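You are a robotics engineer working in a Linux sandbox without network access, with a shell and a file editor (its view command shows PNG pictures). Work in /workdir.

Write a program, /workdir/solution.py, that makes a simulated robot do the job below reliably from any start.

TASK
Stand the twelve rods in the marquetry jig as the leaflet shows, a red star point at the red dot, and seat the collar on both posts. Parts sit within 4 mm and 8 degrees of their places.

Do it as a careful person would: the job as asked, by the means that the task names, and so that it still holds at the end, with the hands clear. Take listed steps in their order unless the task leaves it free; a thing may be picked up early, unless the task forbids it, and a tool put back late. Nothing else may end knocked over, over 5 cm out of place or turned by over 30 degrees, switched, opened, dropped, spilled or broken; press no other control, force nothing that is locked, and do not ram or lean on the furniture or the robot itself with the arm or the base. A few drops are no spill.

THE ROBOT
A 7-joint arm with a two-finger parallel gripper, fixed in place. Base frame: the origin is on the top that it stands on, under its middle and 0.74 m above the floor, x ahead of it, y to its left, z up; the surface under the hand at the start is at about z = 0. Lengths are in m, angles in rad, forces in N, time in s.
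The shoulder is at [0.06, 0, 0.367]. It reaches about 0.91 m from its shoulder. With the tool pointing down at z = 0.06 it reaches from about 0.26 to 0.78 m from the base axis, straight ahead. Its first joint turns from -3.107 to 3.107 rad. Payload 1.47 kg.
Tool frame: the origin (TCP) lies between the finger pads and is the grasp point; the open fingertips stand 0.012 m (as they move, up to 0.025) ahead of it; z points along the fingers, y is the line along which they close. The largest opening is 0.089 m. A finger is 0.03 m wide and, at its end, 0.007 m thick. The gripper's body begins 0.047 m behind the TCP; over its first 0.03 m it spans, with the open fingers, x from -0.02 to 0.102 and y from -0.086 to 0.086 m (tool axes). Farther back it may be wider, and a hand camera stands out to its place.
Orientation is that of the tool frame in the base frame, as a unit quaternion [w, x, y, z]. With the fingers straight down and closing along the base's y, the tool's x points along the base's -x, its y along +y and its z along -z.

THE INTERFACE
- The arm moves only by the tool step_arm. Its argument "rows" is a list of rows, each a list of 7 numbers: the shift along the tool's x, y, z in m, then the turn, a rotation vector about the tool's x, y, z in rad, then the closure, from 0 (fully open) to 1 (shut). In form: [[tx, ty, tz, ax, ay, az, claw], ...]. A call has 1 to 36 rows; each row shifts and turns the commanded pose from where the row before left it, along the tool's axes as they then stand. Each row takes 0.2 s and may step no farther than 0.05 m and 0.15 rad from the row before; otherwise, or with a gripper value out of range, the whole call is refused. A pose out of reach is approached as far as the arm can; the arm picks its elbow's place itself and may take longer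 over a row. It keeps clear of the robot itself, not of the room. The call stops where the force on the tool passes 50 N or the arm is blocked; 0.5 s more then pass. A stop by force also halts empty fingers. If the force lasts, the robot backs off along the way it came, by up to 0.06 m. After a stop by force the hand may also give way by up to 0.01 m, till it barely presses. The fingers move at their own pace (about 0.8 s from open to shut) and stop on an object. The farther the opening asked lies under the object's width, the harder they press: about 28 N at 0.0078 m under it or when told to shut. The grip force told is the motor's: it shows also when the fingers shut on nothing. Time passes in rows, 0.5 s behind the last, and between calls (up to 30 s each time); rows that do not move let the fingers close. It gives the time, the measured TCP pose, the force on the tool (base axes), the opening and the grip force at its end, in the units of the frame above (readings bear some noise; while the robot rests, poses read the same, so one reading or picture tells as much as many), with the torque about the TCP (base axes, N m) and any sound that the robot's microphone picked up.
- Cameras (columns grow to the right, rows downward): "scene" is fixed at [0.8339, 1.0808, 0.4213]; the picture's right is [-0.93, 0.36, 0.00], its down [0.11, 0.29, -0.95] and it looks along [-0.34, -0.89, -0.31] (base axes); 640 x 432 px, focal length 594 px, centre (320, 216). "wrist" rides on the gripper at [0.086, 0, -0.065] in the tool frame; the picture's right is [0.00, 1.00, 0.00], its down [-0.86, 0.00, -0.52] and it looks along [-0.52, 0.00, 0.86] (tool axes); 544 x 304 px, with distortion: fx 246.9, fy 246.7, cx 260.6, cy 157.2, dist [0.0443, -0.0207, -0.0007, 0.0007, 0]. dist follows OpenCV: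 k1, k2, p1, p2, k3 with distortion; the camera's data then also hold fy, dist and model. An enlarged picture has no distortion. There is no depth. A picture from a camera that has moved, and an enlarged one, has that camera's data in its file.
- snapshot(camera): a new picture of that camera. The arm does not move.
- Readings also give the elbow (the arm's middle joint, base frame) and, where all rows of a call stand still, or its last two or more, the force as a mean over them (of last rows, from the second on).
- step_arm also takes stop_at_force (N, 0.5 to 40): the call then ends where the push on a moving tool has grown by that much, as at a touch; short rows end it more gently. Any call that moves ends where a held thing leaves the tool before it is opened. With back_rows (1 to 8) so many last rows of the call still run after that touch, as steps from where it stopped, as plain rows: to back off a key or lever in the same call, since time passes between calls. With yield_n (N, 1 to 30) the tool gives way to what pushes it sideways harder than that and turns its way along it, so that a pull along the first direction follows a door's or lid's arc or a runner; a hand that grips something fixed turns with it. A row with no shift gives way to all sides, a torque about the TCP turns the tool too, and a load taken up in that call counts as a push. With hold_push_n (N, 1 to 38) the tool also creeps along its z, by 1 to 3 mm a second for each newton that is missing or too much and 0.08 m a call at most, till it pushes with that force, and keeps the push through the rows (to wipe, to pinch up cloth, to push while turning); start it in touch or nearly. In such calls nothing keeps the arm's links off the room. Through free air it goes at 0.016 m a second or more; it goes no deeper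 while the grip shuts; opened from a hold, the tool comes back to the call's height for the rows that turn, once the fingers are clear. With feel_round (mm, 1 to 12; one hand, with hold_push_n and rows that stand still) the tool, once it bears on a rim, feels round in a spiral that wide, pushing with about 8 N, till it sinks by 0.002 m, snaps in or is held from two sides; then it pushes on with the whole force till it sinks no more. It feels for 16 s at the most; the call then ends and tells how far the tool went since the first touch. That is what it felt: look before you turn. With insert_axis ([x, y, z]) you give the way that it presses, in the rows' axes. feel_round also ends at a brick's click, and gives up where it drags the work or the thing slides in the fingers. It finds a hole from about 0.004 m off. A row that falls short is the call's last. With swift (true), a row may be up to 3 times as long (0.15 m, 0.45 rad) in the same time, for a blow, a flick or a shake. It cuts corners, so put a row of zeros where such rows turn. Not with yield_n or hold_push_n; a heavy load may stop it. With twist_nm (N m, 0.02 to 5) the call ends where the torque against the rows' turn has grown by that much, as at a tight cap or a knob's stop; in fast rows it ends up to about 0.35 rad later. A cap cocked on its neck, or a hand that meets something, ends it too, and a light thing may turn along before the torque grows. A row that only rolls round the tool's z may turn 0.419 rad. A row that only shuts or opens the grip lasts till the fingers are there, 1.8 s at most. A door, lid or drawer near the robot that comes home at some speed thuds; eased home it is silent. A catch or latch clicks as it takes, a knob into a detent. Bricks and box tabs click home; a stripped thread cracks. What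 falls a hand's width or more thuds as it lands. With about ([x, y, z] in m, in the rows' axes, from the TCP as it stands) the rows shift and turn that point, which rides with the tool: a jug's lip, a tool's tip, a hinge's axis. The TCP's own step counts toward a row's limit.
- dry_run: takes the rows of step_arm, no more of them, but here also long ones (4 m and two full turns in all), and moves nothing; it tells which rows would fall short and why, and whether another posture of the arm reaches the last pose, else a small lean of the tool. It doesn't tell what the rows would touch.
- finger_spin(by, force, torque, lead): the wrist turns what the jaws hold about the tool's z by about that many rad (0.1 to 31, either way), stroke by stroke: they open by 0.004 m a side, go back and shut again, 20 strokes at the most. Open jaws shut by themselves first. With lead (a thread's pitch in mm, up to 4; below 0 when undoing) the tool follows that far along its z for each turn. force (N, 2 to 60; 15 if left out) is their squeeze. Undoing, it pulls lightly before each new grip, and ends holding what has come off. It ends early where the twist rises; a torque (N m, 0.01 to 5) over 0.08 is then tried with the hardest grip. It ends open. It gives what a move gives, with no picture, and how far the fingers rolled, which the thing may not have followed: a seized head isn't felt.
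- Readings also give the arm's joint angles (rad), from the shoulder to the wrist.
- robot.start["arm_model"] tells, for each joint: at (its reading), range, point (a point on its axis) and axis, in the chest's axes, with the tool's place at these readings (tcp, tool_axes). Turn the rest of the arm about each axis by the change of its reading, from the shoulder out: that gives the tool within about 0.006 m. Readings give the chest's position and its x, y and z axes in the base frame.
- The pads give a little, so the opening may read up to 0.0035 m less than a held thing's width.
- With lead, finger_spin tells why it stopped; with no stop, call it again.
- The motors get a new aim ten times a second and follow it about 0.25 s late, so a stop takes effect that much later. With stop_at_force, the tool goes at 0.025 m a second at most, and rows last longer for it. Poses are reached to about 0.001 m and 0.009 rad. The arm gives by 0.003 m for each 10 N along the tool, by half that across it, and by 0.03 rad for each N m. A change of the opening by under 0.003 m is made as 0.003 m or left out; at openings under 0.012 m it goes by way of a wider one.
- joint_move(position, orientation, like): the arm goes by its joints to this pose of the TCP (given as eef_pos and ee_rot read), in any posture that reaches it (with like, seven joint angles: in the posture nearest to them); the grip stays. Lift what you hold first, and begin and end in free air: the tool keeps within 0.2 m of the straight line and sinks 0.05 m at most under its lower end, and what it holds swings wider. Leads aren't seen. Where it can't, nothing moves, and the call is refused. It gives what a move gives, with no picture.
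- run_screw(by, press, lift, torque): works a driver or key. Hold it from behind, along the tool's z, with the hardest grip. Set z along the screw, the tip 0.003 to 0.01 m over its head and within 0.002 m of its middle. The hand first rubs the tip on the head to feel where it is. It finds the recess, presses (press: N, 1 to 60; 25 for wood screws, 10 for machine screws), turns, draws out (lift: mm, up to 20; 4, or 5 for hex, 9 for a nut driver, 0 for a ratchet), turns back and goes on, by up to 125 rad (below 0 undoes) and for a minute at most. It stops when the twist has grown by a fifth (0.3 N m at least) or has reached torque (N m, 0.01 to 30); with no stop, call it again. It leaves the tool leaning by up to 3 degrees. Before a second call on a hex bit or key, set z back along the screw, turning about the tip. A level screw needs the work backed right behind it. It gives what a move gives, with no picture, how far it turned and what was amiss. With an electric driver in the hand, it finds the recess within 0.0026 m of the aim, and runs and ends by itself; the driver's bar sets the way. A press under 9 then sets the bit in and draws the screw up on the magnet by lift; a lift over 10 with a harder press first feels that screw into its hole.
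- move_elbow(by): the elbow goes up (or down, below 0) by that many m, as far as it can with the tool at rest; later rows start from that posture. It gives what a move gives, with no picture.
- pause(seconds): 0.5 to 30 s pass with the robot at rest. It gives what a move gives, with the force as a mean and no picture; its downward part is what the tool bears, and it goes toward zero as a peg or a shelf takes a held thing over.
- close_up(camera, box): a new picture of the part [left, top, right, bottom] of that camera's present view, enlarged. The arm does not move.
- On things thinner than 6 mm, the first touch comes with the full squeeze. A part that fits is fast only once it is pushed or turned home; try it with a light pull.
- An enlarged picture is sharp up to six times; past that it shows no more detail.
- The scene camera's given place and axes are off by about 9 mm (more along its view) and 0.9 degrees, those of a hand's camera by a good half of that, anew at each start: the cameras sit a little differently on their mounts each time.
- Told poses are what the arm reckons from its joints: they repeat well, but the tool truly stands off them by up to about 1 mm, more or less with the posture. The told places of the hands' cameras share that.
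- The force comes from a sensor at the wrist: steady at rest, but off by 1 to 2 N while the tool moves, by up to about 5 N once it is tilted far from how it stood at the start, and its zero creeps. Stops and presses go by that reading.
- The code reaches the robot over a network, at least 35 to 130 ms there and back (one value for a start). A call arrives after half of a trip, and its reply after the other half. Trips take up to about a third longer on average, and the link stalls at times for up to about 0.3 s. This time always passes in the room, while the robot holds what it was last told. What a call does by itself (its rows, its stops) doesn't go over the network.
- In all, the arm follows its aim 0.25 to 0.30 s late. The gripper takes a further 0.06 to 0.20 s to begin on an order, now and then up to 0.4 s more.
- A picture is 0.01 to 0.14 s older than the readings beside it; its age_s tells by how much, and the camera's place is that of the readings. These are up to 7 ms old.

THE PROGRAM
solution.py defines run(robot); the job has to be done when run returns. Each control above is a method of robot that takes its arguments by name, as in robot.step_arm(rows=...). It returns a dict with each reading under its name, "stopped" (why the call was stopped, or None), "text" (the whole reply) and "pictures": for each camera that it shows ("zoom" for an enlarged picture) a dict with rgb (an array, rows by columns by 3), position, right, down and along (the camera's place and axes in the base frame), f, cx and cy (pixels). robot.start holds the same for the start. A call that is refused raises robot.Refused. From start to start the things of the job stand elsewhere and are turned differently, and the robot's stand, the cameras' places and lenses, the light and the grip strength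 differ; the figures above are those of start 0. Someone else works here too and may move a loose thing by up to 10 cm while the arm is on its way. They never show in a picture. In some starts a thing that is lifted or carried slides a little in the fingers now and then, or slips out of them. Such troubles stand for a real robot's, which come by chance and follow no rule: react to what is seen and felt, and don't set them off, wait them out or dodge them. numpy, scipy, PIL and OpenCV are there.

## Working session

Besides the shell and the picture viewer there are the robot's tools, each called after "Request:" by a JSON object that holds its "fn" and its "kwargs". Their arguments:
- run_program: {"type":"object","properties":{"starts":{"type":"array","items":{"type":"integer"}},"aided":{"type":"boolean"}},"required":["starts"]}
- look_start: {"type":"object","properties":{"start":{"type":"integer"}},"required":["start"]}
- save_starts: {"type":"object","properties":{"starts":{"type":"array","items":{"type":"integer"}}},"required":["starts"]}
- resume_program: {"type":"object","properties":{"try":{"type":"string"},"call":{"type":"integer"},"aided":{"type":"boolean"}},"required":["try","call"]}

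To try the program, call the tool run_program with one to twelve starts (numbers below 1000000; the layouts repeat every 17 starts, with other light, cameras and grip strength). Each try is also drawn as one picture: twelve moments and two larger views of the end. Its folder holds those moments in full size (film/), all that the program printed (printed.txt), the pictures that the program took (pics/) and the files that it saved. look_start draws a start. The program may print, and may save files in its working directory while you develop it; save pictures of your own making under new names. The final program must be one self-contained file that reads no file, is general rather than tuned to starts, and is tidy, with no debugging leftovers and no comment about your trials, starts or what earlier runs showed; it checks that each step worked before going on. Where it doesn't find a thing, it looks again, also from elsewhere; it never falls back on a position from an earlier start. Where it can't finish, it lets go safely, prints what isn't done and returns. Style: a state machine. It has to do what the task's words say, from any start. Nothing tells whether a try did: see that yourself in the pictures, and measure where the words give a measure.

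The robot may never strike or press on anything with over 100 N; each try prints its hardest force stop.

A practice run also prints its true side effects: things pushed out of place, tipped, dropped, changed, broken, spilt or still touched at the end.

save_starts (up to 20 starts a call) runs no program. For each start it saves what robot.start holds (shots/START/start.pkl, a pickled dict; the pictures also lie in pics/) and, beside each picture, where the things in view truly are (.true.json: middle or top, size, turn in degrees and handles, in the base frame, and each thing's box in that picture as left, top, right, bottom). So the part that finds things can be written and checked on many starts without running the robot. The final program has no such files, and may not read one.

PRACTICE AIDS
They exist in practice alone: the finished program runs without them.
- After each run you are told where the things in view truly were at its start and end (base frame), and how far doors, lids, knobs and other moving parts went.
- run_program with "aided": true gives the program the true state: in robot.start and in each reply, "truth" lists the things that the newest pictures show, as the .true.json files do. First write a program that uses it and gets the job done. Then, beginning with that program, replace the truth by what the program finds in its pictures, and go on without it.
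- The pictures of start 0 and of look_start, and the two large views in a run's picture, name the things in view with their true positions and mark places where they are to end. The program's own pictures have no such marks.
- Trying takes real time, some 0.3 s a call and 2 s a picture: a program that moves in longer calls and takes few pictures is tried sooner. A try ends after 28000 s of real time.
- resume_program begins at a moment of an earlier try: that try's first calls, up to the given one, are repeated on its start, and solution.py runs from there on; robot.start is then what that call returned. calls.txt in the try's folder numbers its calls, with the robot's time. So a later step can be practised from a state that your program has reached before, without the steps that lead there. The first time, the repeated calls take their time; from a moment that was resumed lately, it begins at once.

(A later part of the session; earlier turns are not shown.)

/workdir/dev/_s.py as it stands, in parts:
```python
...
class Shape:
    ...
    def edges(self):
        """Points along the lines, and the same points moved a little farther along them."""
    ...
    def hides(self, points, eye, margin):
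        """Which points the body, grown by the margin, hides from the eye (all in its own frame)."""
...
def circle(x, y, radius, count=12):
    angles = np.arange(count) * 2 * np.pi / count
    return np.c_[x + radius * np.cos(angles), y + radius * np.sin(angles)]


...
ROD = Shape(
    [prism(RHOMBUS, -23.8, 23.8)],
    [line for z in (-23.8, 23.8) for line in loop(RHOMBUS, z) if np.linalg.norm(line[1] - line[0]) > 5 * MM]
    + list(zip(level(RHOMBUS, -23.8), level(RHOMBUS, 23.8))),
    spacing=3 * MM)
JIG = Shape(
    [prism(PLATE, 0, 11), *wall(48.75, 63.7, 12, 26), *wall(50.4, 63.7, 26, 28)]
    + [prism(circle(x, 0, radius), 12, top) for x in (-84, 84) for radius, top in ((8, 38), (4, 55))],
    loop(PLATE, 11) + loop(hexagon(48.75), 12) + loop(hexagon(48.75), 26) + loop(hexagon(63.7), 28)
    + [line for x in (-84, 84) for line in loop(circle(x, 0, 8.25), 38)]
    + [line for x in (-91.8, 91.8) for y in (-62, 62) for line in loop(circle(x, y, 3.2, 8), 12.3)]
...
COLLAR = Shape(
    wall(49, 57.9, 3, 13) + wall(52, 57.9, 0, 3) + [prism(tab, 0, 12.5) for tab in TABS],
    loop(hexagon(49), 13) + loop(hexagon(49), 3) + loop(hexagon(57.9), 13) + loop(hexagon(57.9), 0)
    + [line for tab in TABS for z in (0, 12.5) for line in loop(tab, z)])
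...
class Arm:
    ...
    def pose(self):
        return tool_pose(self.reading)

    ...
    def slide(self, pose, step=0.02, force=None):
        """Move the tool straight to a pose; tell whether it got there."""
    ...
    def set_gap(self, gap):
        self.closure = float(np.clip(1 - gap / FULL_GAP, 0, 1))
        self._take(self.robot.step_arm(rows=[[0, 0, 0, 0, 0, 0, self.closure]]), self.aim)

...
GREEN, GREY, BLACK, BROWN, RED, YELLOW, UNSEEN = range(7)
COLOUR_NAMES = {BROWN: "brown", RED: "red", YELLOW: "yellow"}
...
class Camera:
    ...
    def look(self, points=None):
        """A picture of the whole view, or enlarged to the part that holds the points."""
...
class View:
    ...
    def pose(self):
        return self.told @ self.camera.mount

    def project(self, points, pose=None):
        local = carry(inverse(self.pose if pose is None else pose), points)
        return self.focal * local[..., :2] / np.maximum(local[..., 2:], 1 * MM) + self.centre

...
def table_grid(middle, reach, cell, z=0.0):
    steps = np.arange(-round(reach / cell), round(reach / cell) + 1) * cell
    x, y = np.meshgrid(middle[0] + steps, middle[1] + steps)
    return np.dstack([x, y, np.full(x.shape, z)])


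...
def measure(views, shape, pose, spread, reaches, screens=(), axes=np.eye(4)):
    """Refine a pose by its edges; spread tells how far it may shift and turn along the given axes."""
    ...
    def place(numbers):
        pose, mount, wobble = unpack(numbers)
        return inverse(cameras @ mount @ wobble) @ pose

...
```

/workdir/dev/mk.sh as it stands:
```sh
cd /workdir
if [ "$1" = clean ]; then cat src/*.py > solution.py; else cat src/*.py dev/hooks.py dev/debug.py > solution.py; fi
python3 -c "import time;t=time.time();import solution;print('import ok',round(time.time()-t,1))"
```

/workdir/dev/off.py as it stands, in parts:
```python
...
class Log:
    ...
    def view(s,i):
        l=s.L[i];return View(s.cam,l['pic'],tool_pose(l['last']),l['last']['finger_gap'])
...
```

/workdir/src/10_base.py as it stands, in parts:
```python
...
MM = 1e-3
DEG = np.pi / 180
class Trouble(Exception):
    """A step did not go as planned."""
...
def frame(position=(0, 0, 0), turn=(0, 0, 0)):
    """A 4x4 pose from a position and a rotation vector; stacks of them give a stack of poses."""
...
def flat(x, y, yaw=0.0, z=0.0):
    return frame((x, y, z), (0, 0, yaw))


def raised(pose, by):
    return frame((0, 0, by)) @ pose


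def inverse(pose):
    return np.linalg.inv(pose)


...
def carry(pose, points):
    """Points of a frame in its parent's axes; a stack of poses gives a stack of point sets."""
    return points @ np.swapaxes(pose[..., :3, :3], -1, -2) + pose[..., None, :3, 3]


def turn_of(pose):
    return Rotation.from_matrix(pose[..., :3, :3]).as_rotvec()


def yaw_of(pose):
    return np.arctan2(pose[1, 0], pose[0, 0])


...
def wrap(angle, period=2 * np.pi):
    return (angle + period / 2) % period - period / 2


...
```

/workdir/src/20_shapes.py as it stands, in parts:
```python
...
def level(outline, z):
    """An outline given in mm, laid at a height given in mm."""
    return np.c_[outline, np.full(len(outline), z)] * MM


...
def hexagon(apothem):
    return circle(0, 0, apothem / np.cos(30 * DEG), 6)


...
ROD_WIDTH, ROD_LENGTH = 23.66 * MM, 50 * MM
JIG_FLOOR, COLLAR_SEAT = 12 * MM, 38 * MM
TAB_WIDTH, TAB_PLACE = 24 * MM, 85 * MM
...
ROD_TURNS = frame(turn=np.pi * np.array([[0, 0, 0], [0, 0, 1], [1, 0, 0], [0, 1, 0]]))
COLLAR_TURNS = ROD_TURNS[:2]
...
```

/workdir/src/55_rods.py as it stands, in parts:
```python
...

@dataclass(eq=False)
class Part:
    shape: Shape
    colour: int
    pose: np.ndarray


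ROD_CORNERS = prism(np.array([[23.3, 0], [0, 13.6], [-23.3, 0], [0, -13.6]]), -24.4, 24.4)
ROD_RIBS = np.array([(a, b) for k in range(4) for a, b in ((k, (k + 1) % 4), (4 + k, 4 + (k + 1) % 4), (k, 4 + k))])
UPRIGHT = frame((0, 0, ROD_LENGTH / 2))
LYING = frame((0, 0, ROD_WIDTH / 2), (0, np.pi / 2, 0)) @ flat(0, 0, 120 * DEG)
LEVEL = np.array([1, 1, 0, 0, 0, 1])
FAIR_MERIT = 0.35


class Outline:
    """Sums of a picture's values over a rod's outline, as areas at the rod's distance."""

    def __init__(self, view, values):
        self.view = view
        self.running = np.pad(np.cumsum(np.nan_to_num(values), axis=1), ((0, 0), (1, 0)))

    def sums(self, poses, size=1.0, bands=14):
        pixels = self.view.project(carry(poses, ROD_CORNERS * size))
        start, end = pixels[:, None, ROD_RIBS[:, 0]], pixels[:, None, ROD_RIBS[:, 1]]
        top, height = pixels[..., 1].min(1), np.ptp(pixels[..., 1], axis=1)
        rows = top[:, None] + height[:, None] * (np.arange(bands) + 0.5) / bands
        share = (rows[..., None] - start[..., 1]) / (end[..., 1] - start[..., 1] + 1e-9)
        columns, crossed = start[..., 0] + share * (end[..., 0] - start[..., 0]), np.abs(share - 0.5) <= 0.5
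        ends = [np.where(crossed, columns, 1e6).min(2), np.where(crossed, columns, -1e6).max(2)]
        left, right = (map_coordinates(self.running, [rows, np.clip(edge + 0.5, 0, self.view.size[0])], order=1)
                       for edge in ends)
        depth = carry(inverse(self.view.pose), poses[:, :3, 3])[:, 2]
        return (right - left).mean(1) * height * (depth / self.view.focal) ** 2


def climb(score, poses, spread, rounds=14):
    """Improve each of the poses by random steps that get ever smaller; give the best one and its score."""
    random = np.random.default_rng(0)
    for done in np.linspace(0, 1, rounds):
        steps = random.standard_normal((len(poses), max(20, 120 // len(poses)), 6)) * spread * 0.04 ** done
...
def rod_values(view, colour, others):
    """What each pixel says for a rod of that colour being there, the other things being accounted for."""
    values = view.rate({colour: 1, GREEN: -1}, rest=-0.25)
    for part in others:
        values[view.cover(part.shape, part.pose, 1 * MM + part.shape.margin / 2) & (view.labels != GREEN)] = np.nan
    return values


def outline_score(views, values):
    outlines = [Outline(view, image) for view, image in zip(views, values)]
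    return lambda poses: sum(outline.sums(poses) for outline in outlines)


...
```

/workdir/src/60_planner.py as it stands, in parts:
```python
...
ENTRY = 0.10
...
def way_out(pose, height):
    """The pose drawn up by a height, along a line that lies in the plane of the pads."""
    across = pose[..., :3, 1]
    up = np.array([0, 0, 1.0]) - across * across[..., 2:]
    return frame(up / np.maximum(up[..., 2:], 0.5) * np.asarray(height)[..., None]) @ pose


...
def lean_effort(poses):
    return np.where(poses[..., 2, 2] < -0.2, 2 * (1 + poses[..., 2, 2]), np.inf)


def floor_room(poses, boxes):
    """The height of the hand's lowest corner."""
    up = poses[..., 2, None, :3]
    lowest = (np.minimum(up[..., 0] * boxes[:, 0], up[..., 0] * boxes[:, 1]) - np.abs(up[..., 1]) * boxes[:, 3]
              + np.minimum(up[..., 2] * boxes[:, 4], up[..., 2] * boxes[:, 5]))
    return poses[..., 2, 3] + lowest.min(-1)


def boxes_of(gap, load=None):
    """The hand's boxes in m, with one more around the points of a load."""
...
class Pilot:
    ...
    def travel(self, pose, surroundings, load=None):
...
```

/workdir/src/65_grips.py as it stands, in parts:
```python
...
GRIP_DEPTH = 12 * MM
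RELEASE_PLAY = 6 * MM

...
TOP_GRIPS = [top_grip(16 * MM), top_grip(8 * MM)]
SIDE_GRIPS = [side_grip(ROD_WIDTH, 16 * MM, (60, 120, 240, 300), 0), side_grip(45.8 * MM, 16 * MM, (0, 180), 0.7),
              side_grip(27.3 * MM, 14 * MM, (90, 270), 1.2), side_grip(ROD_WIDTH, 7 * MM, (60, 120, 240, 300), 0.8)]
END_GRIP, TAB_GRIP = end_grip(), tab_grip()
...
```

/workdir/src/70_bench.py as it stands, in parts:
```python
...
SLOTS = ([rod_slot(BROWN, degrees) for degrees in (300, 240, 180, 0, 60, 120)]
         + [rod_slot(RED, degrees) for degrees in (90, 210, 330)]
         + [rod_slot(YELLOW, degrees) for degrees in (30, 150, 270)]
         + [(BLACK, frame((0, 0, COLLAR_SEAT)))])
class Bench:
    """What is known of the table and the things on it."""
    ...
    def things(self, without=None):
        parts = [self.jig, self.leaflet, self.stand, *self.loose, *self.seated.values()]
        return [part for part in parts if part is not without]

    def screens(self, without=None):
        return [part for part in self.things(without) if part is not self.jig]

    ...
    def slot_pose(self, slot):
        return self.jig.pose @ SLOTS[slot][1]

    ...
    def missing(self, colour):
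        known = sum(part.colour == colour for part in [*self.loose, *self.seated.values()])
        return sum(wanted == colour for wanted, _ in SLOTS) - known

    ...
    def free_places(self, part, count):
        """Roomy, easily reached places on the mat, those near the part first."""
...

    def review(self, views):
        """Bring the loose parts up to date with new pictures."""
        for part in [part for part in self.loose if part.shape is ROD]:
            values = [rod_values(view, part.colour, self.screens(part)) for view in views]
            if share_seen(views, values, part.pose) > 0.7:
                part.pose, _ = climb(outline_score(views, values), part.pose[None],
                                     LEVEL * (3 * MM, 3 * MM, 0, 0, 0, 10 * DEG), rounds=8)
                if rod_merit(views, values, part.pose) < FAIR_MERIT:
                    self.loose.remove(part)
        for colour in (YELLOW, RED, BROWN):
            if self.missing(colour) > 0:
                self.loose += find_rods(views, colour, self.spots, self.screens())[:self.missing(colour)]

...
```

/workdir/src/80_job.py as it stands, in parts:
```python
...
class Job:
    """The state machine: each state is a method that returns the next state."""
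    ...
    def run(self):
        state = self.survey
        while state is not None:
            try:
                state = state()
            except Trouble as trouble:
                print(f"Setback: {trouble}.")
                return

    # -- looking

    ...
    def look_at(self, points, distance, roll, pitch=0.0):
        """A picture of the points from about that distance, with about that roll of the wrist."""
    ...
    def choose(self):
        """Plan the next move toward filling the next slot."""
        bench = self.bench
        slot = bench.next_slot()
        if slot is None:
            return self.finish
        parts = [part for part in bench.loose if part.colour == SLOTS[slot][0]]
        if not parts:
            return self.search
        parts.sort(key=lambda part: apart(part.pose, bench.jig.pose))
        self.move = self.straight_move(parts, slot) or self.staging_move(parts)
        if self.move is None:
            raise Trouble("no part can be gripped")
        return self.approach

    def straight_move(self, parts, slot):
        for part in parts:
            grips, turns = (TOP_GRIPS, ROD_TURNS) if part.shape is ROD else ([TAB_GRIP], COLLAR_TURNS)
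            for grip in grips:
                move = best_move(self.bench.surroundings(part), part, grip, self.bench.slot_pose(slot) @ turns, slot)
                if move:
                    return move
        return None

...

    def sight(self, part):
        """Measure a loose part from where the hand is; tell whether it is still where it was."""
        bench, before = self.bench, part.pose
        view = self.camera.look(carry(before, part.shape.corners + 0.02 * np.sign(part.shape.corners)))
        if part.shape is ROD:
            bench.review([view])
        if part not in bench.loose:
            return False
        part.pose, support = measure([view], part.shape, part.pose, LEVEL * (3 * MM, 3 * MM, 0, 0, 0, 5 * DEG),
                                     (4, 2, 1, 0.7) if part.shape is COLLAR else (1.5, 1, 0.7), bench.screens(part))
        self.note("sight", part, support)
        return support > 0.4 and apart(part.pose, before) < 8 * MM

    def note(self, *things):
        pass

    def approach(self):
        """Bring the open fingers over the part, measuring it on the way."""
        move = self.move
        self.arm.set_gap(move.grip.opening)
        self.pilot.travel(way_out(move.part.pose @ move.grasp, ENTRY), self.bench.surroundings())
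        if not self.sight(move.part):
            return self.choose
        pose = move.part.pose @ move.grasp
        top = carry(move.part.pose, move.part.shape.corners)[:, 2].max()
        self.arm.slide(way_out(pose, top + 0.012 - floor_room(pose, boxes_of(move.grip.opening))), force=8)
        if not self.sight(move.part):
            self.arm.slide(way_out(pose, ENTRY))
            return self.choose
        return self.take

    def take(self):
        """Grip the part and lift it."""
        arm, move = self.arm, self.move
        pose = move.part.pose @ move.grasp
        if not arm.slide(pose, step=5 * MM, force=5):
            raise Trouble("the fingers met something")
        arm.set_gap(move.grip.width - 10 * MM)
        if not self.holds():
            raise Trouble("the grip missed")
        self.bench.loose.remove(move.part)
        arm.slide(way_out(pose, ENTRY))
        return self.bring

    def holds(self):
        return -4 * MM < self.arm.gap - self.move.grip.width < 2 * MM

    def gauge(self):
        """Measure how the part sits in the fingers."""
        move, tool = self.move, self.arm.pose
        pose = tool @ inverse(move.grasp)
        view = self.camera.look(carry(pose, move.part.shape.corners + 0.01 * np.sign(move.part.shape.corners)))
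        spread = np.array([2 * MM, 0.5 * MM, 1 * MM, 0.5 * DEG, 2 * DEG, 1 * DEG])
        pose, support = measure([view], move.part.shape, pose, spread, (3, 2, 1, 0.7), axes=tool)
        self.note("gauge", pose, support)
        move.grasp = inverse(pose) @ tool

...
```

View /workdir/dev/z.png

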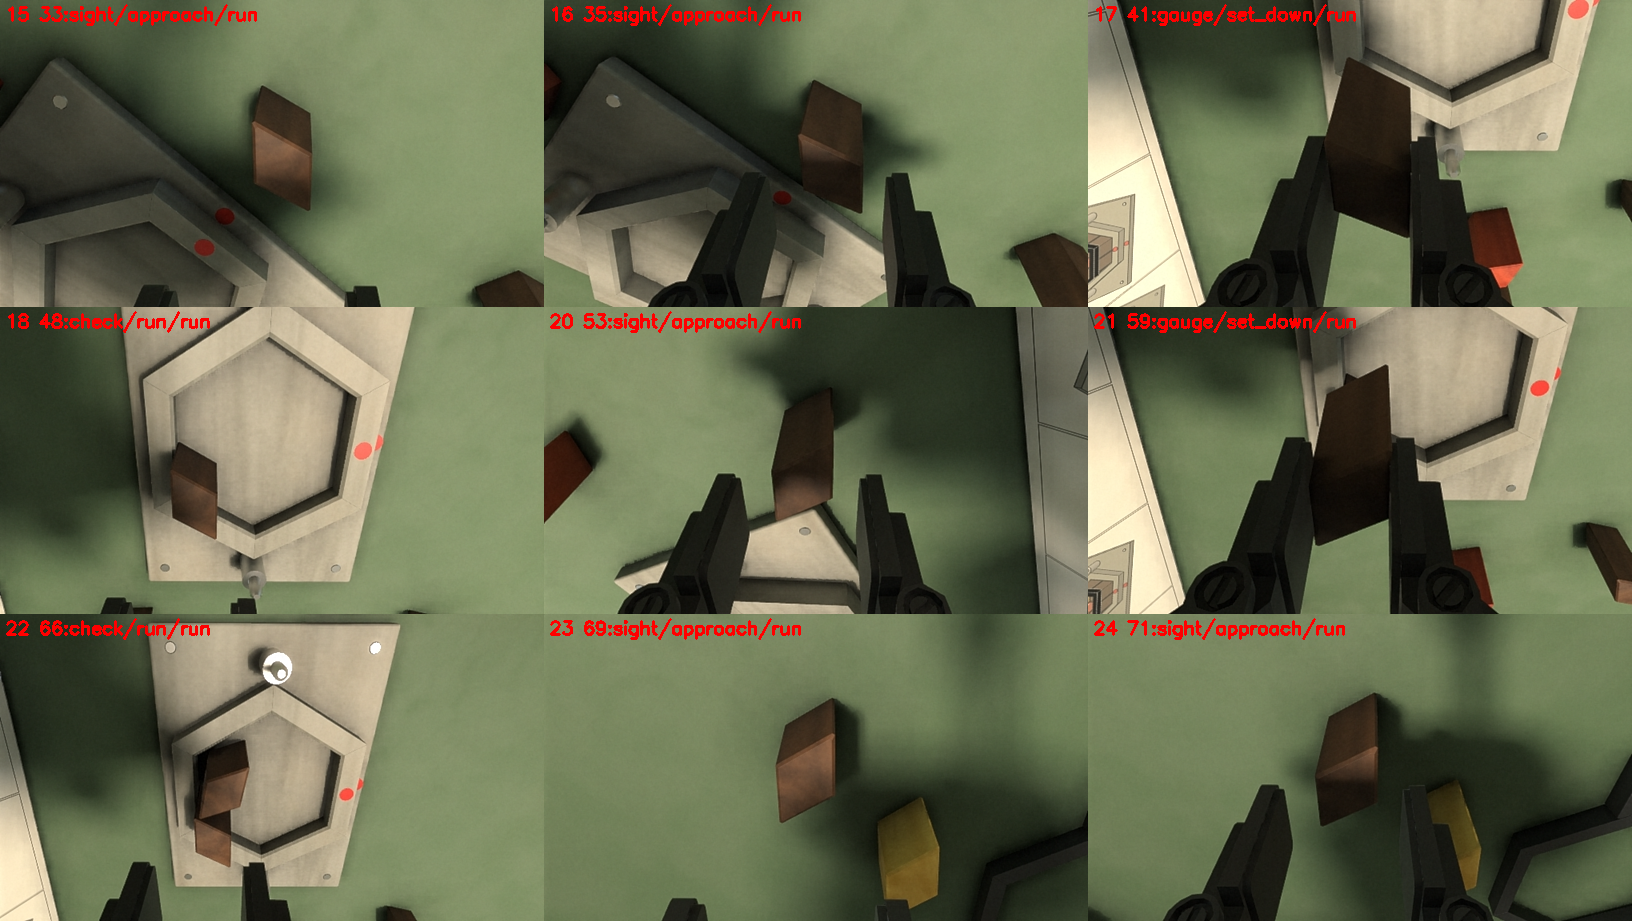

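```bash
cd /workdir; cat >> dev/off.py <<'E'
def world(g,i):
    w=g.L[i]['world'];g.cam.mount=w['mount'];g.cam.mat=w['mat']
    b=Bench(g.arm.kinematics,w['sides'],w['jig'],w['leaflet'])
    mk=lambda c,p:Part(COLLAR if c==BLACK else ROD,c,p)
    b.loose=[mk(*x) for x in w['loose']];b.seated={k:mk(*x) for k,x in w['seated'].items()}
    b.spots=table_grid(w['jig'][:2,3],0.64,4*MM)
    return b,w['move']
def dots(im,v,shape,pose,col=(255,0,0)):
    for q in v.project(carry(pose,shape.edges[0][~shape.hides(shape.edges[0],(inverse(pose)@v.pose)[:3,3],-3e-4)])): cv2.circle(im,tuple((q*8).round().astype(int).clip(-9999,9999).tolist()),5,col,-1,cv2.LINE_AA,3)
    return im
E
cat > dev/t8.py <<'E'
from off import *
g=Log('runs/012_start0')
for i in list(range(5,10))+[15,17,18,21,22]:
    b,m=world(g,max(i,15));v=g.view(i);scr=list(b.seated.values())
    if i in(17,21): scr.append(Part(ROD,BROWN,v.tool@inverse(m['grasp'])))
    for sp in ((2*MM,2*MM,0,0,0,.5*DEG),(2*MM,2*MM,1*MM,.003,.003,.5*DEG)):
        p,sup=measure([v],JIG,b.jig.pose,np.array(sp),(3,2,1,.7),scr)
        print(i,(p[:3,3]-b.jig.pose[:3,3])*1e3,turn_of(p@inverse(b.jig.pose))*1e3,round(sup,2),end='   ')
    print(np.round(g.L[i]['last']['joint angles'],1))
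E
python3 dev/t8.py
```

```text
5 [-0.063 -0.157  0.   ] [0.    0.    0.706] 0.9   5 [-0.285 -0.016  0.335] [-0.79  -0.801  0.646] 0.92   [ 0.7 -0.4  0.   2.6 -0.2  0.9 -1.8]
6 [ 0.123 -0.426  0.   ] [0.    0.    0.108] 0.81   6 [ 0.166 -0.267  0.416] [-1.456  0.735 -0.221] 0.81   [ 0.4  0.2 -0.   2.1  0.   0.8 -1.1]
7 [ 0.052 -0.121  0.   ] [ 0.     0.    -0.092] 0.76   7 [ 0.036 -0.126 -0.01 ] [-0.331  1.372 -0.009] 0.76   [ 0.4 -0.  -0.1  2.2  0.   0.7 -0. ]
8 [ 0.117 -0.296  0.   ] [ 0.     0.    -3.254] 0.87   8 [-0.094  0.005 -0.551] [-2.215 -0.265 -0.854] 0.9   [ 0.2  0.2 -0.   2.1  0.   0.8  1.1]
9 [ 0.151 -0.328  0.   ] [ 0.     0.    -0.012] 0.8   9 [ 0.168 -0.259 -0.164] [-1.78   1.142  0.522] 0.82   [ 0.2 -0.1 -0.1  2.4 -0.   0.8  2.3]
15 [0.401 0.047 0.   ] [0.    0.    2.869] 0.9   15 [-0.033  0.318  0.718] [-1.044  0.965  3.35 ] 0.93   [ 0.5  0.1  0.1  2.5 -0.   0.6 -2.6]
17 [0.208 0.826 0.   ] [0.    0.    0.089] 0.96   17 [0.11  0.664 0.305] [-1.583  0.385 -0.368] 0.97   [ 0.3  0.4 -0.   2.1  0.   0.6  2.6]
18 [0.221 0.399 0.   ] [ 0.    0.   -0.56] 0.93   18 [0.179 0.297 0.287] [-1.092  2.827 -0.046] 0.94   [ 0.3  0.3 -0.   2.1  0.   0.7  2.6]
21 [0.181 0.696 0.   ] [ 0.     0.    -0.777] 0.91   21 [ 0.207  0.761 -0.084] [-2.34   1.611 -0.074] 0.93   [ 0.2  0.3 -0.1  2.3  0.   0.6  2.5]
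22 [0.207 0.536 0.   ] [ 0.     0.    -0.308] 0.85   22 [0.173 0.476 0.093] [-1.026  1.722 -0.079] 0.87   [ 0.2  0.2 -0.   2.3  0.   0.7  2.5]
```

```bash
cd /workdir; python3 - <<'E'
s=open('src/65_grips.py').read()
a=s.index('@dataclass\nclass Move:')
s=s[:a]+'''@dataclass
class Move:
    """A part taken with a grasp and brought to a goal: a slot of the jig, or (no slot) a place on the mat.

    Where the fingers have no room beside the goal, the part is let go `lift` above it.
    """
    part: Part
    grip: Grip
    slot: int
    grasp: np.ndarray
    goal: np.ndarray
    lift: float
    effort: float

    @property
    def pick(self):
        return self.part.pose @ self.grasp

    @property
    def release(self):
        return raised(self.goal @ self.grasp, self.lift)


def best_delivery(surroundings, part, grip, slot, grasps, costs, goals):
    """The least awkward move with any of the grasps to any of the goals, or None."""
    gap, options = grip.width + RELEASE_PLAY, []
    for (chosen, cost), goal in product(zip(grasps, costs), goals):
        if np.isfinite(lean_effort(goal @ chosen)):
            options.append(Move(part, grip, slot, chosen, goal, 0.0, cost))
            lift = ROD_TOPS + 1.5 * MM - floor_room(goal @ chosen, boxes_of(gap))
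            if slot is not None and part.shape is ROD and 0 < lift < 0.022:
                options.append(Move(part, grip, slot, chosen, goal, lift, cost + 2.5))
    if options:
        efforts = surroundings.efforts(np.array([move.release for move in options]), gap,
                                       4 * MM if slot is None else 0.7 * MM)
        for move, effort in zip(options, efforts):
            move.effort += effort
    return easiest(options)


def easiest(moves):
    return min((move for move in moves if move and np.isfinite(move.effort)), key=lambda move: move.effort, default=None)


def best_move(surroundings, part, grip, slot, goals):
    """The least awkward way to take a part with that grip and bring it to one of the goals, or None."""
    picks = part.pose @ grip.grasps
    at_goal = lean_effort(goals[:, None] @ grip.grasps).min(0)
    guesses = grip.costs + lean_effort(picks) + at_goal
    guesses[floor_room(picks, boxes_of(grip.opening)) < 1 * MM] = np.inf
    order = np.argsort(guesses)[:np.isfinite(guesses).sum()]
    for first in range(0, len(order), 48):
        batch = order[first:first + 48]
        costs = grip.costs[batch] + surroundings.efforts(picks[batch], grip.opening, 2 * MM)
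        kept = np.argsort(costs + at_goal[batch])[:min(np.isfinite(costs).sum(), 4 if slot is None else 12)]
        move = best_delivery(surroundings, part, grip, slot, grip.grasps[batch[kept]], costs[kept], goals)
        if move:
            return move
    return None


'''
s=s.replace("RELEASE_PLAY = 6 * MM","RELEASE_PLAY = 5 * MM")
open('src/65_grips.py','w').write(s)
s=open('src/20_shapes.py').read()
s=s.replace("JIG_FLOOR, COLLAR_SEAT = 12 * MM, 38 * MM","JIG_FLOOR, ROD_TOPS, COLLAR_SEAT = 12 * MM, 62 * MM, 38 * MM")
open('src/20_shapes.py','w').write(s)

s=open('src/70_bench.py').read()
s=s.replace('''    def review(self, views):''','''    def anchor(self, view, held=()):
        """Set a picture's pose right by the jig in it; give the correction that told poses need there."""
        spread = np.array([1.5 * MM, 1.5 * MM, 0.4 * MM, 0.002, 0.002, 0.006])
        seen, support = measure([view], JIG, self.jig.pose, spread, (3, 2, 1, 0.7), [*self.screens(), *held])
        correction = self.jig.pose @ inverse(seen) if support > 0.5 else np.eye(4)
        view.told, view.tool = correction @ view.told, correction @ view.tool
        return correction

    def review(self, views):''')
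open('src/70_bench.py','w').write(s)

s=open('src/80_job.py').read()
a=s.index('    def straight_move(');b=s.index('    def sight(')
s=s[:a]+'''    def slot_goals(self, slot):
        return self.bench.slot_pose(slot) @ (COLLAR_TURNS if SLOTS[slot][0] == BLACK else ROD_TURNS)

    def mat_goals(self, part, stances):
        return np.array([flat(*place[:2], yaw * DEG) @ stance for place in self.bench.free_places(part, 2)
                         for yaw in range(0, 360, 45) for stance in stances])

    def straight_move(self, parts, slot):
        """A move that takes one of the parts straight to the slot."""
        for part in parts:
            surroundings = self.bench.surroundings(part)
            for grip in TOP_GRIPS if part.shape is ROD else [TAB_GRIP]:
                move = best_move(surroundings, part, grip, slot, self.slot_goals(slot))
                if move:
                    return move
        return None

    def staging_move(self, parts):
        """A move that stands one of the rods where it is easy to take, or at least lays it there."""
        for grips, stances in ((SIDE_GRIPS, UPRIGHT @ ROD_TURNS[::2]), ([END_GRIP], LYING @ LYING_TURNS)):
            for part in parts:
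                surroundings, goals = self.bench.surroundings(part), self.mat_goals(part, stances)
                move = easiest(best_move(surroundings, part, grip, None, goals) for grip in grips)
                if move:
                    return move
        return None

'''+s[b:]
a=s.index('    def approach(self):')
s=s[:a]+'''    def approach(self):
        """Bring the open fingers over the part, measuring it on the way."""
        arm, move = self.arm, self.move
        arm.set_gap(move.grip.opening)
        self.pilot.travel(way_out(move.pick, ENTRY), self.bench.surroundings())
        if not self.sight(move.part):
            return self.choose
        top = carry(move.part.pose, move.part.shape.corners)[:, 2].max()
        if not arm.slide(way_out(move.pick, top + 0.012 - floor_room(move.pick, boxes_of(arm.gap))), force=8):
            raise Trouble("the hand met something")
        if not self.sight(move.part):
            arm.slide(way_out(arm.aim, 0.06))
            return self.choose
        return self.take

    def take(self):
        """Grip the part and lift it."""
        arm, move = self.arm, self.move
        if not arm.slide(move.pick, step=5 * MM, force=5):
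            raise Trouble("the fingers met something")
        arm.set_gap(move.grip.width - 10 * MM)
        if not self.holds():
            raise Trouble("the grip missed")
        self.bench.loose.remove(move.part)
        self.tries = 0
        arm.slide(way_out(move.pick, ENTRY))
        return self.bring

    def holds(self):
        return -4 * MM < self.arm.gap - self.move.grip.width < 2 * MM

    def gauge(self):
        """Measure how the part sits in the fingers, and the jig beside it; tell whether the part has shifted."""
        bench, move = self.bench, self.move
        part, before = move.part, inverse(move.grasp)
        part.pose = self.arm.pose @ before
        points = carry(part.pose, part.shape.corners + 0.01 * np.sign(part.shape.corners))
        view = self.camera.look(points if move.slot is None else np.vstack([points, carry(bench.jig.pose, level(hexagon(75), 20))]))
        guesses = [before]
        if part.shape is ROD:
            score = outline_score([view], [rod_values(view, part.colour, bench.screens())])
            guesses.append(climb(lambda poses: score(view.tool @ poses), before @ frame(np.zeros((4, 3))),
                                 np.array([8 * MM, 0, 8 * MM, 0, 15 * DEG, 0]))[0])
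        spread = np.array([2 * MM, 0.5 * MM, 1 * MM, 0.5 * DEG, 2 * DEG, 1 * DEG])
        fits = [measure([view], part.shape, view.tool @ guess, spread, (3, 2, 1, 0.7), axes=view.tool) for guess in guesses]
        part.pose, support = fits[-1] if fits[-1][1] > fits[0][1] + 0.1 else fits[0]
        self.note("gauge", part.pose, support)
        if support < 0.4:
            raise Trouble("the part is not to be seen in the fingers")
        move.grasp = inverse(part.pose) @ view.tool
        self.correction = np.eye(4) if move.slot is None else bench.anchor(view, [part])
        change = move.grasp @ before
        return np.linalg.norm(change[:3, 3]) > 2.5 * MM or np.linalg.norm(turn_of(change)) > 3 * DEG

    def reroute(self, keep_goal=True):
        """Find a goal for the part as it now sits in the fingers: the old one if possible, else one on the mat."""
        move, surroundings = self.move, self.bench.surroundings()
        stances = [UPRIGHT @ ROD_TURNS[::2], LYING @ LYING_TURNS] if move.part.shape is ROD else [np.eye(4)[None]]
        options = [(None, self.mat_goals(move.part, stance)) for stance in stances]
        if keep_goal:
            options.insert(0, (move.slot, [move.goal]))
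        for slot, goals in options:
            self.move = best_delivery(surroundings, move.part, move.grip, slot, [move.grasp], [0], goals) or move
            if self.move is not move:
                return self.bring
        raise Trouble("there is no place for the part")

    def bring(self):
        """Carry the part to above its goal."""
        move = self.move
        if not self.holds():
            raise Trouble("the part slipped out")
        load = carry(inverse(move.grasp), move.part.shape.corners)
        self.pilot.travel(raised(move.goal @ move.grasp, ENTRY), self.bench.surroundings(), load)
        if not self.holds():
            raise Trouble("the part slipped out")
        return self.reroute() if self.gauge() else self.set_down

    def set_down(self):
        """Line the part up just above its goal, lower it and let go."""
        arm, move = self.arm, self.move
        bottom = carry(move.goal, move.part.shape.corners)[:, 2].min()
        rim = ROD_TOPS - bottom if move.slot is not None else 0

        def lower(height, step, force=None):
            arrived = arm.slide(inverse(self.correction) @ raised(move.goal @ move.grasp, height), step, force)
            if not self.holds():
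                raise Trouble("the part slipped out")
            return arrived

        lower(rim + 8 * MM, 0.015)
        if self.gauge():
            lower(ENTRY, 0.02)
            return self.reroute()
        lower(rim + 3 * MM, 3 * MM)
        if move.slot is not None:
            lower(rim - 6 * MM, 2 * MM, 10) and lower(move.lift, 4 * MM, 12)
        else:
            lower(0, 2 * MM, 5)
        short = arm.pose[2, 3] - (inverse(self.correction) @ move.release)[2, 3]
        self.note("lowered", short < 2.5 * MM, inverse(self.correction) @ move.release)
        if short > 2.5 * MM:
            self.tries += 1
            lower(ENTRY, 0.01)
            return self.reroute(keep_goal=self.tries < 3)
        arm.set_gap(move.grip.width + RELEASE_PLAY)
        move.part.pose = move.goal
        if move.slot is None:
            self.bench.loose.append(move.part)
        else:
            self.bench.seated[move.slot] = move.part
        start = arm.aim
        arm.slide(way_out(start, 0.015), step=5 * MM)
        arm.slide(way_out(start, ENTRY - move.lift))
        return self.choose if move.slot is None else self.check

    def check(self):
        """See that the part sits in its slot."""
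        bench, part = self.bench, self.move.part
        view = self.camera.look(carry(bench.jig.pose, np.vstack([JIG.corners, level(hexagon(50), 62)])))
        bench.anchor(view)
        pose, support = measure([view], part.shape, part.pose, LEVEL * (2 * MM, 2 * MM, 0, 0, 0, 3 * DEG),
                                (2.5, 1.5, 1, 0.7), bench.things(part))
        local = inverse(bench.jig.pose)
        self.note("check", Part(part.shape, part.colour, pose), round(support, 2), "off slot", np.round(((local @ pose)[:2, 3] - (local @ part.pose)[:2, 3]) * 1e3, 1), round(wrap(yaw_of(pose) - yaw_of(part.pose)) / DEG, 1))
        return self.choose

    def recover(self):
        """Let go, draw the hand up and look at everything anew."""
        arm = self.arm
        if self.move:
            arm.set_gap(max(arm.gap + RELEASE_PLAY, self.move.grip.opening))
        arm.slide(way_out(arm.aim, max(0, 0.17 - arm.pose[2, 3])), step=0.01)
        return self.search

    def finish(self):
        points = carry(self.bench.jig.pose, JIG.corners)
        for roll in (1.5, -1.5):
            self.look_at(points, 0.3, roll)
        print("Done.")


def run(robot):
    Job(robot).run()
'''
s=s.replace('''                print(f"Setback: {trouble}.")
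                return
''','''                print(f"Setback: {trouble}.")
                self.setbacks += 1
                state = self.recover if self.setbacks < 8 and self.bench else None
''')
s=s.replace('''        if not parts:
            return self.search
''','''        if not parts or any(bench.missing(colour) > 0 for colour in COLOUR_NAMES):
            raise Trouble("a part is not where it was")
''')
open('src/80_job.py','w').write(s)
s=open('src/55_rods.py').read()
s=s.replace("LEVEL = np.array","LYING_TURNS = ROD_TURNS\nLEVEL = np.array")
open('src/55_rods.py','w').write(s)
E
sh dev/mk.sh
```

```text
import ok 1.0
```

Request:
{"fn": "run_program", "kwargs": {"starts": [0], "aided": true}}

```text
start 0: the program ran to its end; ended at 558 s after 392 calls; force stops 0; side effects: none; picture: runs/013_start0/film.png
truly, at the start (base frame, m): red marquetry rod middle [0.611, 0.288, 0.025], turned 178.0 degrees; yellow marquetry rod middle [0.261, 0.191, 0.025], turned 151.0 degrees; red marquetry rod middle [0.781, 0.219, 0.025], turned -160.0 degrees; yellow marquetry rod middle [0.741, 0.449, 0.025], turned -90.0 degrees; red marquetry rod middle [0.39, 0.067, 0.025], turned -8.0 degrees; yellow marquetry rod middle [0.399, -0.107, 0.025], turned -146.0 degrees; brown marquetry rod middle [0.511, 0.347, 0.025], turned -91.0 degrees; brown marquetry rod middle [0.68, 0.171, 0.025], turned 169.0 degrees; brown marquetry rod middle [0.66, 0.343, 0.025], turned -31.0 degrees; brown marquetry rod middle [0.411, 0.211, 0.025], turned -150.0 degrees; brown marquetry rod middle [0.189, 0.062, 0.025], turned -92.0 degrees; brown marquetry rod middle [0.385, -0.037, 0.025], turned -150.0 degrees; clamping collar middle [0.461, -0.212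, 0.007], turned -124.0 degrees
truly, at the end (base frame, m): red marquetry rod middle [0.499, 0.107, 0.037], turned 74.0 degrees; yellow marquetry rod middle [0.512, 0.154, 0.037], turned 73.0 degrees; red marquetry rod middle [0.529, 0.137, 0.037], turned -165.0 degrees; yellow marquetry rod middle [0.768, 0.468, 0.012], turned -61.0 degrees; red marquetry rod middle [0.487, 0.148, 0.037], turned -45.0 degrees; yellow marquetry rod middle [0.482, 0.125, 0.037], turned 15.0 degrees; brown marquetry rod middle [0.535, 0.161, 0.037], turned -46.0 degrees; brown marquetry rod middle [0.517, 0.09, 0.037], turned -165.0 degrees; brown marquetry rod middle [0.495, 0.172, 0.037], turned -165.0 degrees; brown marquetry rod middle [0.547, 0.12, 0.037], turned -105.0 degrees; brown marquetry rod middle [0.465, 0.141, 0.037], turned -105.0 degrees; brown marquetry rod middle [0.475, 0.101, 0.037], turned -45.0 degrees; clamping collar middle [0.461, -0.212, 0.007], turned -124.0 degrees; leaflet middle [0.78, -0.003, 0.133], turned -141.0 degrees
   [282|83] sight sup 0.89 truth-own [-0.4  0.6  0. ] yaw -0.3 tilt 0
   [286] joint_move stopped: the held thing left the tool; the commanded pose is now the measured one F [-0.1, -0.9, -0.4]
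   [286] heard: thud
Setback: the arm did not get through.
[298] search: jig [0.5055 0.1307] 45.02 mount [ 9.6  0.8 -2.1] missing [0, 0, 0, 0]
[298] t=437 slot 9 yellow at [0.424 0.187 0.025] tilt 0 -> [0.512 0.154 0.037] w 24/40 lean 0/0 effort 3.9
   [301|89] sight sup 0.86 truth-own [-0.1  0.8  0. ] yaw -0.1 tilt 0
   [303|90] sight sup 0.85 truth-own [-0.5  0.7  0. ] yaw -0.2 tilt 0
   [308|91] gauge sup 0.87 shift [-0.1 -0.3  0. ] turn [0.1 0.6 0.1] gap 0.0235 truth-own [-0.1 -0.7  0.4] yaw 0.1 tilt 0
   [310|92] gauge sup 0.78 shift [ 0.7  0.2 -0.3] turn [-0.2  0.2 -0.3] gap 0.0235 truth-own [ 0.  -0.2 -0.1] yaw -0.3 tilt 1
   [313] lowered True off [ 0.1  0.1 -0.3] F [-0.8, -0.3, -0.8]
   [317|93] check truth-own [ 0.4  0.  -0. ] yaw -3.0 tilt 0 off slot [-0.2 -0. ] 1.0
[317] t=467 slot 10 yellow at [ 0.399 -0.109  0.025] tilt 0 -> [0.482 0.124 0.037] w 24/40 lean 0/0 effort 3.9
   [320|94] sight sup 0.91 truth-own [-1.1 -0.1  0. ] yaw 0.2 tilt 0
   [322|95] sight sup 0.89 truth-own [-1.1 -0.1  0. ] yaw -0.1 tilt 0
   [327|96] gauge sup 0.80 shift [ 0.9  0.1 -0.2] turn [-0.1 -0.3 -0.4] gap 0.0235 truth-own [ 0.  -0.3  0.4] yaw -0.5 tilt 0
   [329|97] gauge sup 0.91 shift [-0.1 -0.1 -0.3] turn [-0.1  0.5 -0. ] gap 0.0235 truth-own [ 0.2 -0.1  0.1] yaw -0.3 tilt 0
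   [332] lowered True off [ 0.1  0.1 -0.5] F [-0.8, -0.3, -0.3]
   [336|98] check truth-own [ 0.6  0.6 -0. ] yaw -1.2 tilt 0 off slot [-0.4  0.5] 1.1
[336] t=492 slot None yellow at [0.74  0.448 0.025] tilt 0 -> [0.485 0.371 0.025] w 24/40 lean 30/30 effort 0.6
   [340|99] sight sup 0.83 truth-own [ 0.8 -1.1  0. ] yaw -0.6 tilt 0
   [342|100] sight sup 0.83 truth-own [ 0.5 -1.2  0. ] yaw -1.4 tilt 0
   [346] joint_move refused: it found no way there; nothing moved
Setback: the arm did not get through.
   [347] heard: thud
[359] search: jig [0.5055 0.1307] 45.02 mount [ 9.6  0.8 -2.1] missing [0, 0, 0, 0]
Setback: no part can be gripped.
[370] search: jig [0.5055 0.1307] 45.02 mount [ 9.6  0.8 -2.1] missing [0, 0, 0, 0]
Setback: no part can be gripped.
[381] search: jig [0.5055 0.1307] 45.02 mount [ 9.6  0.8 -2.1] missing [0, 0, 0, 0]
Setback: no part can be gripped.
[392] search: jig [0.5055 0.1307] 45.02 mount [ 9.6  0.8 -2.1] missing [0, 0, 0, 0]
Setback: no part can be gripped.
real 398 s, cpu 45 s
```

```bash
cd /workdir && wc -l src/*.py dev/*.py && cat dev/mk.sh
```

```text
    96 src/10_base.py
   143 src/20_shapes.py
   137 src/30_arm.py
   119 src/40_views.py
   198 src/50_finders.py
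   112 src/55_rods.py
   124 src/60_planner.py
   136 src/65_grips.py
   101 src/70_bench.py
   289 src/80_job.py
  1372 dev/_s.py
    32 dev/ba0.py
    35 dev/bp.py
    21 dev/col.py
    40 dev/debug.py
    36 dev/e1.py
    61 dev/e2.py
    11 dev/e3.py
    17 dev/e4.py
    24 dev/e5.py
    21 dev/e6.py
    12 dev/e7.py
    10 dev/e8.py
    26 dev/e9.py
    86 dev/edgeba.py
    41 dev/fitjig.py
    15 dev/grid.py
    46 dev/hooks.py
    12 dev/k1.py
    14 dev/kin.py
    27 dev/leaf.py
    56 dev/lib0.py
     7 dev/mont.py
    40 dev/off.py
    23 dev/q.py
     6 dev/t1.py
    13 dev/t2.py
    15 dev/t3.py
    18 dev/t4.py
    35 dev/t5.py
    18 dev/t6.py
     7 dev/t7.py
     9 dev/t8.py
     8 dev/tab.py
  3669 total
cd /workdir
if [ "$1" = clean ]; then cat src/*.py > solution.py; else cat src/*.py dev/hooks.py dev/debug.py > solution.py; fi
python3 -c "import time;t=time.time();import solution;print('import ok',round(time.time()-t,1))"
```

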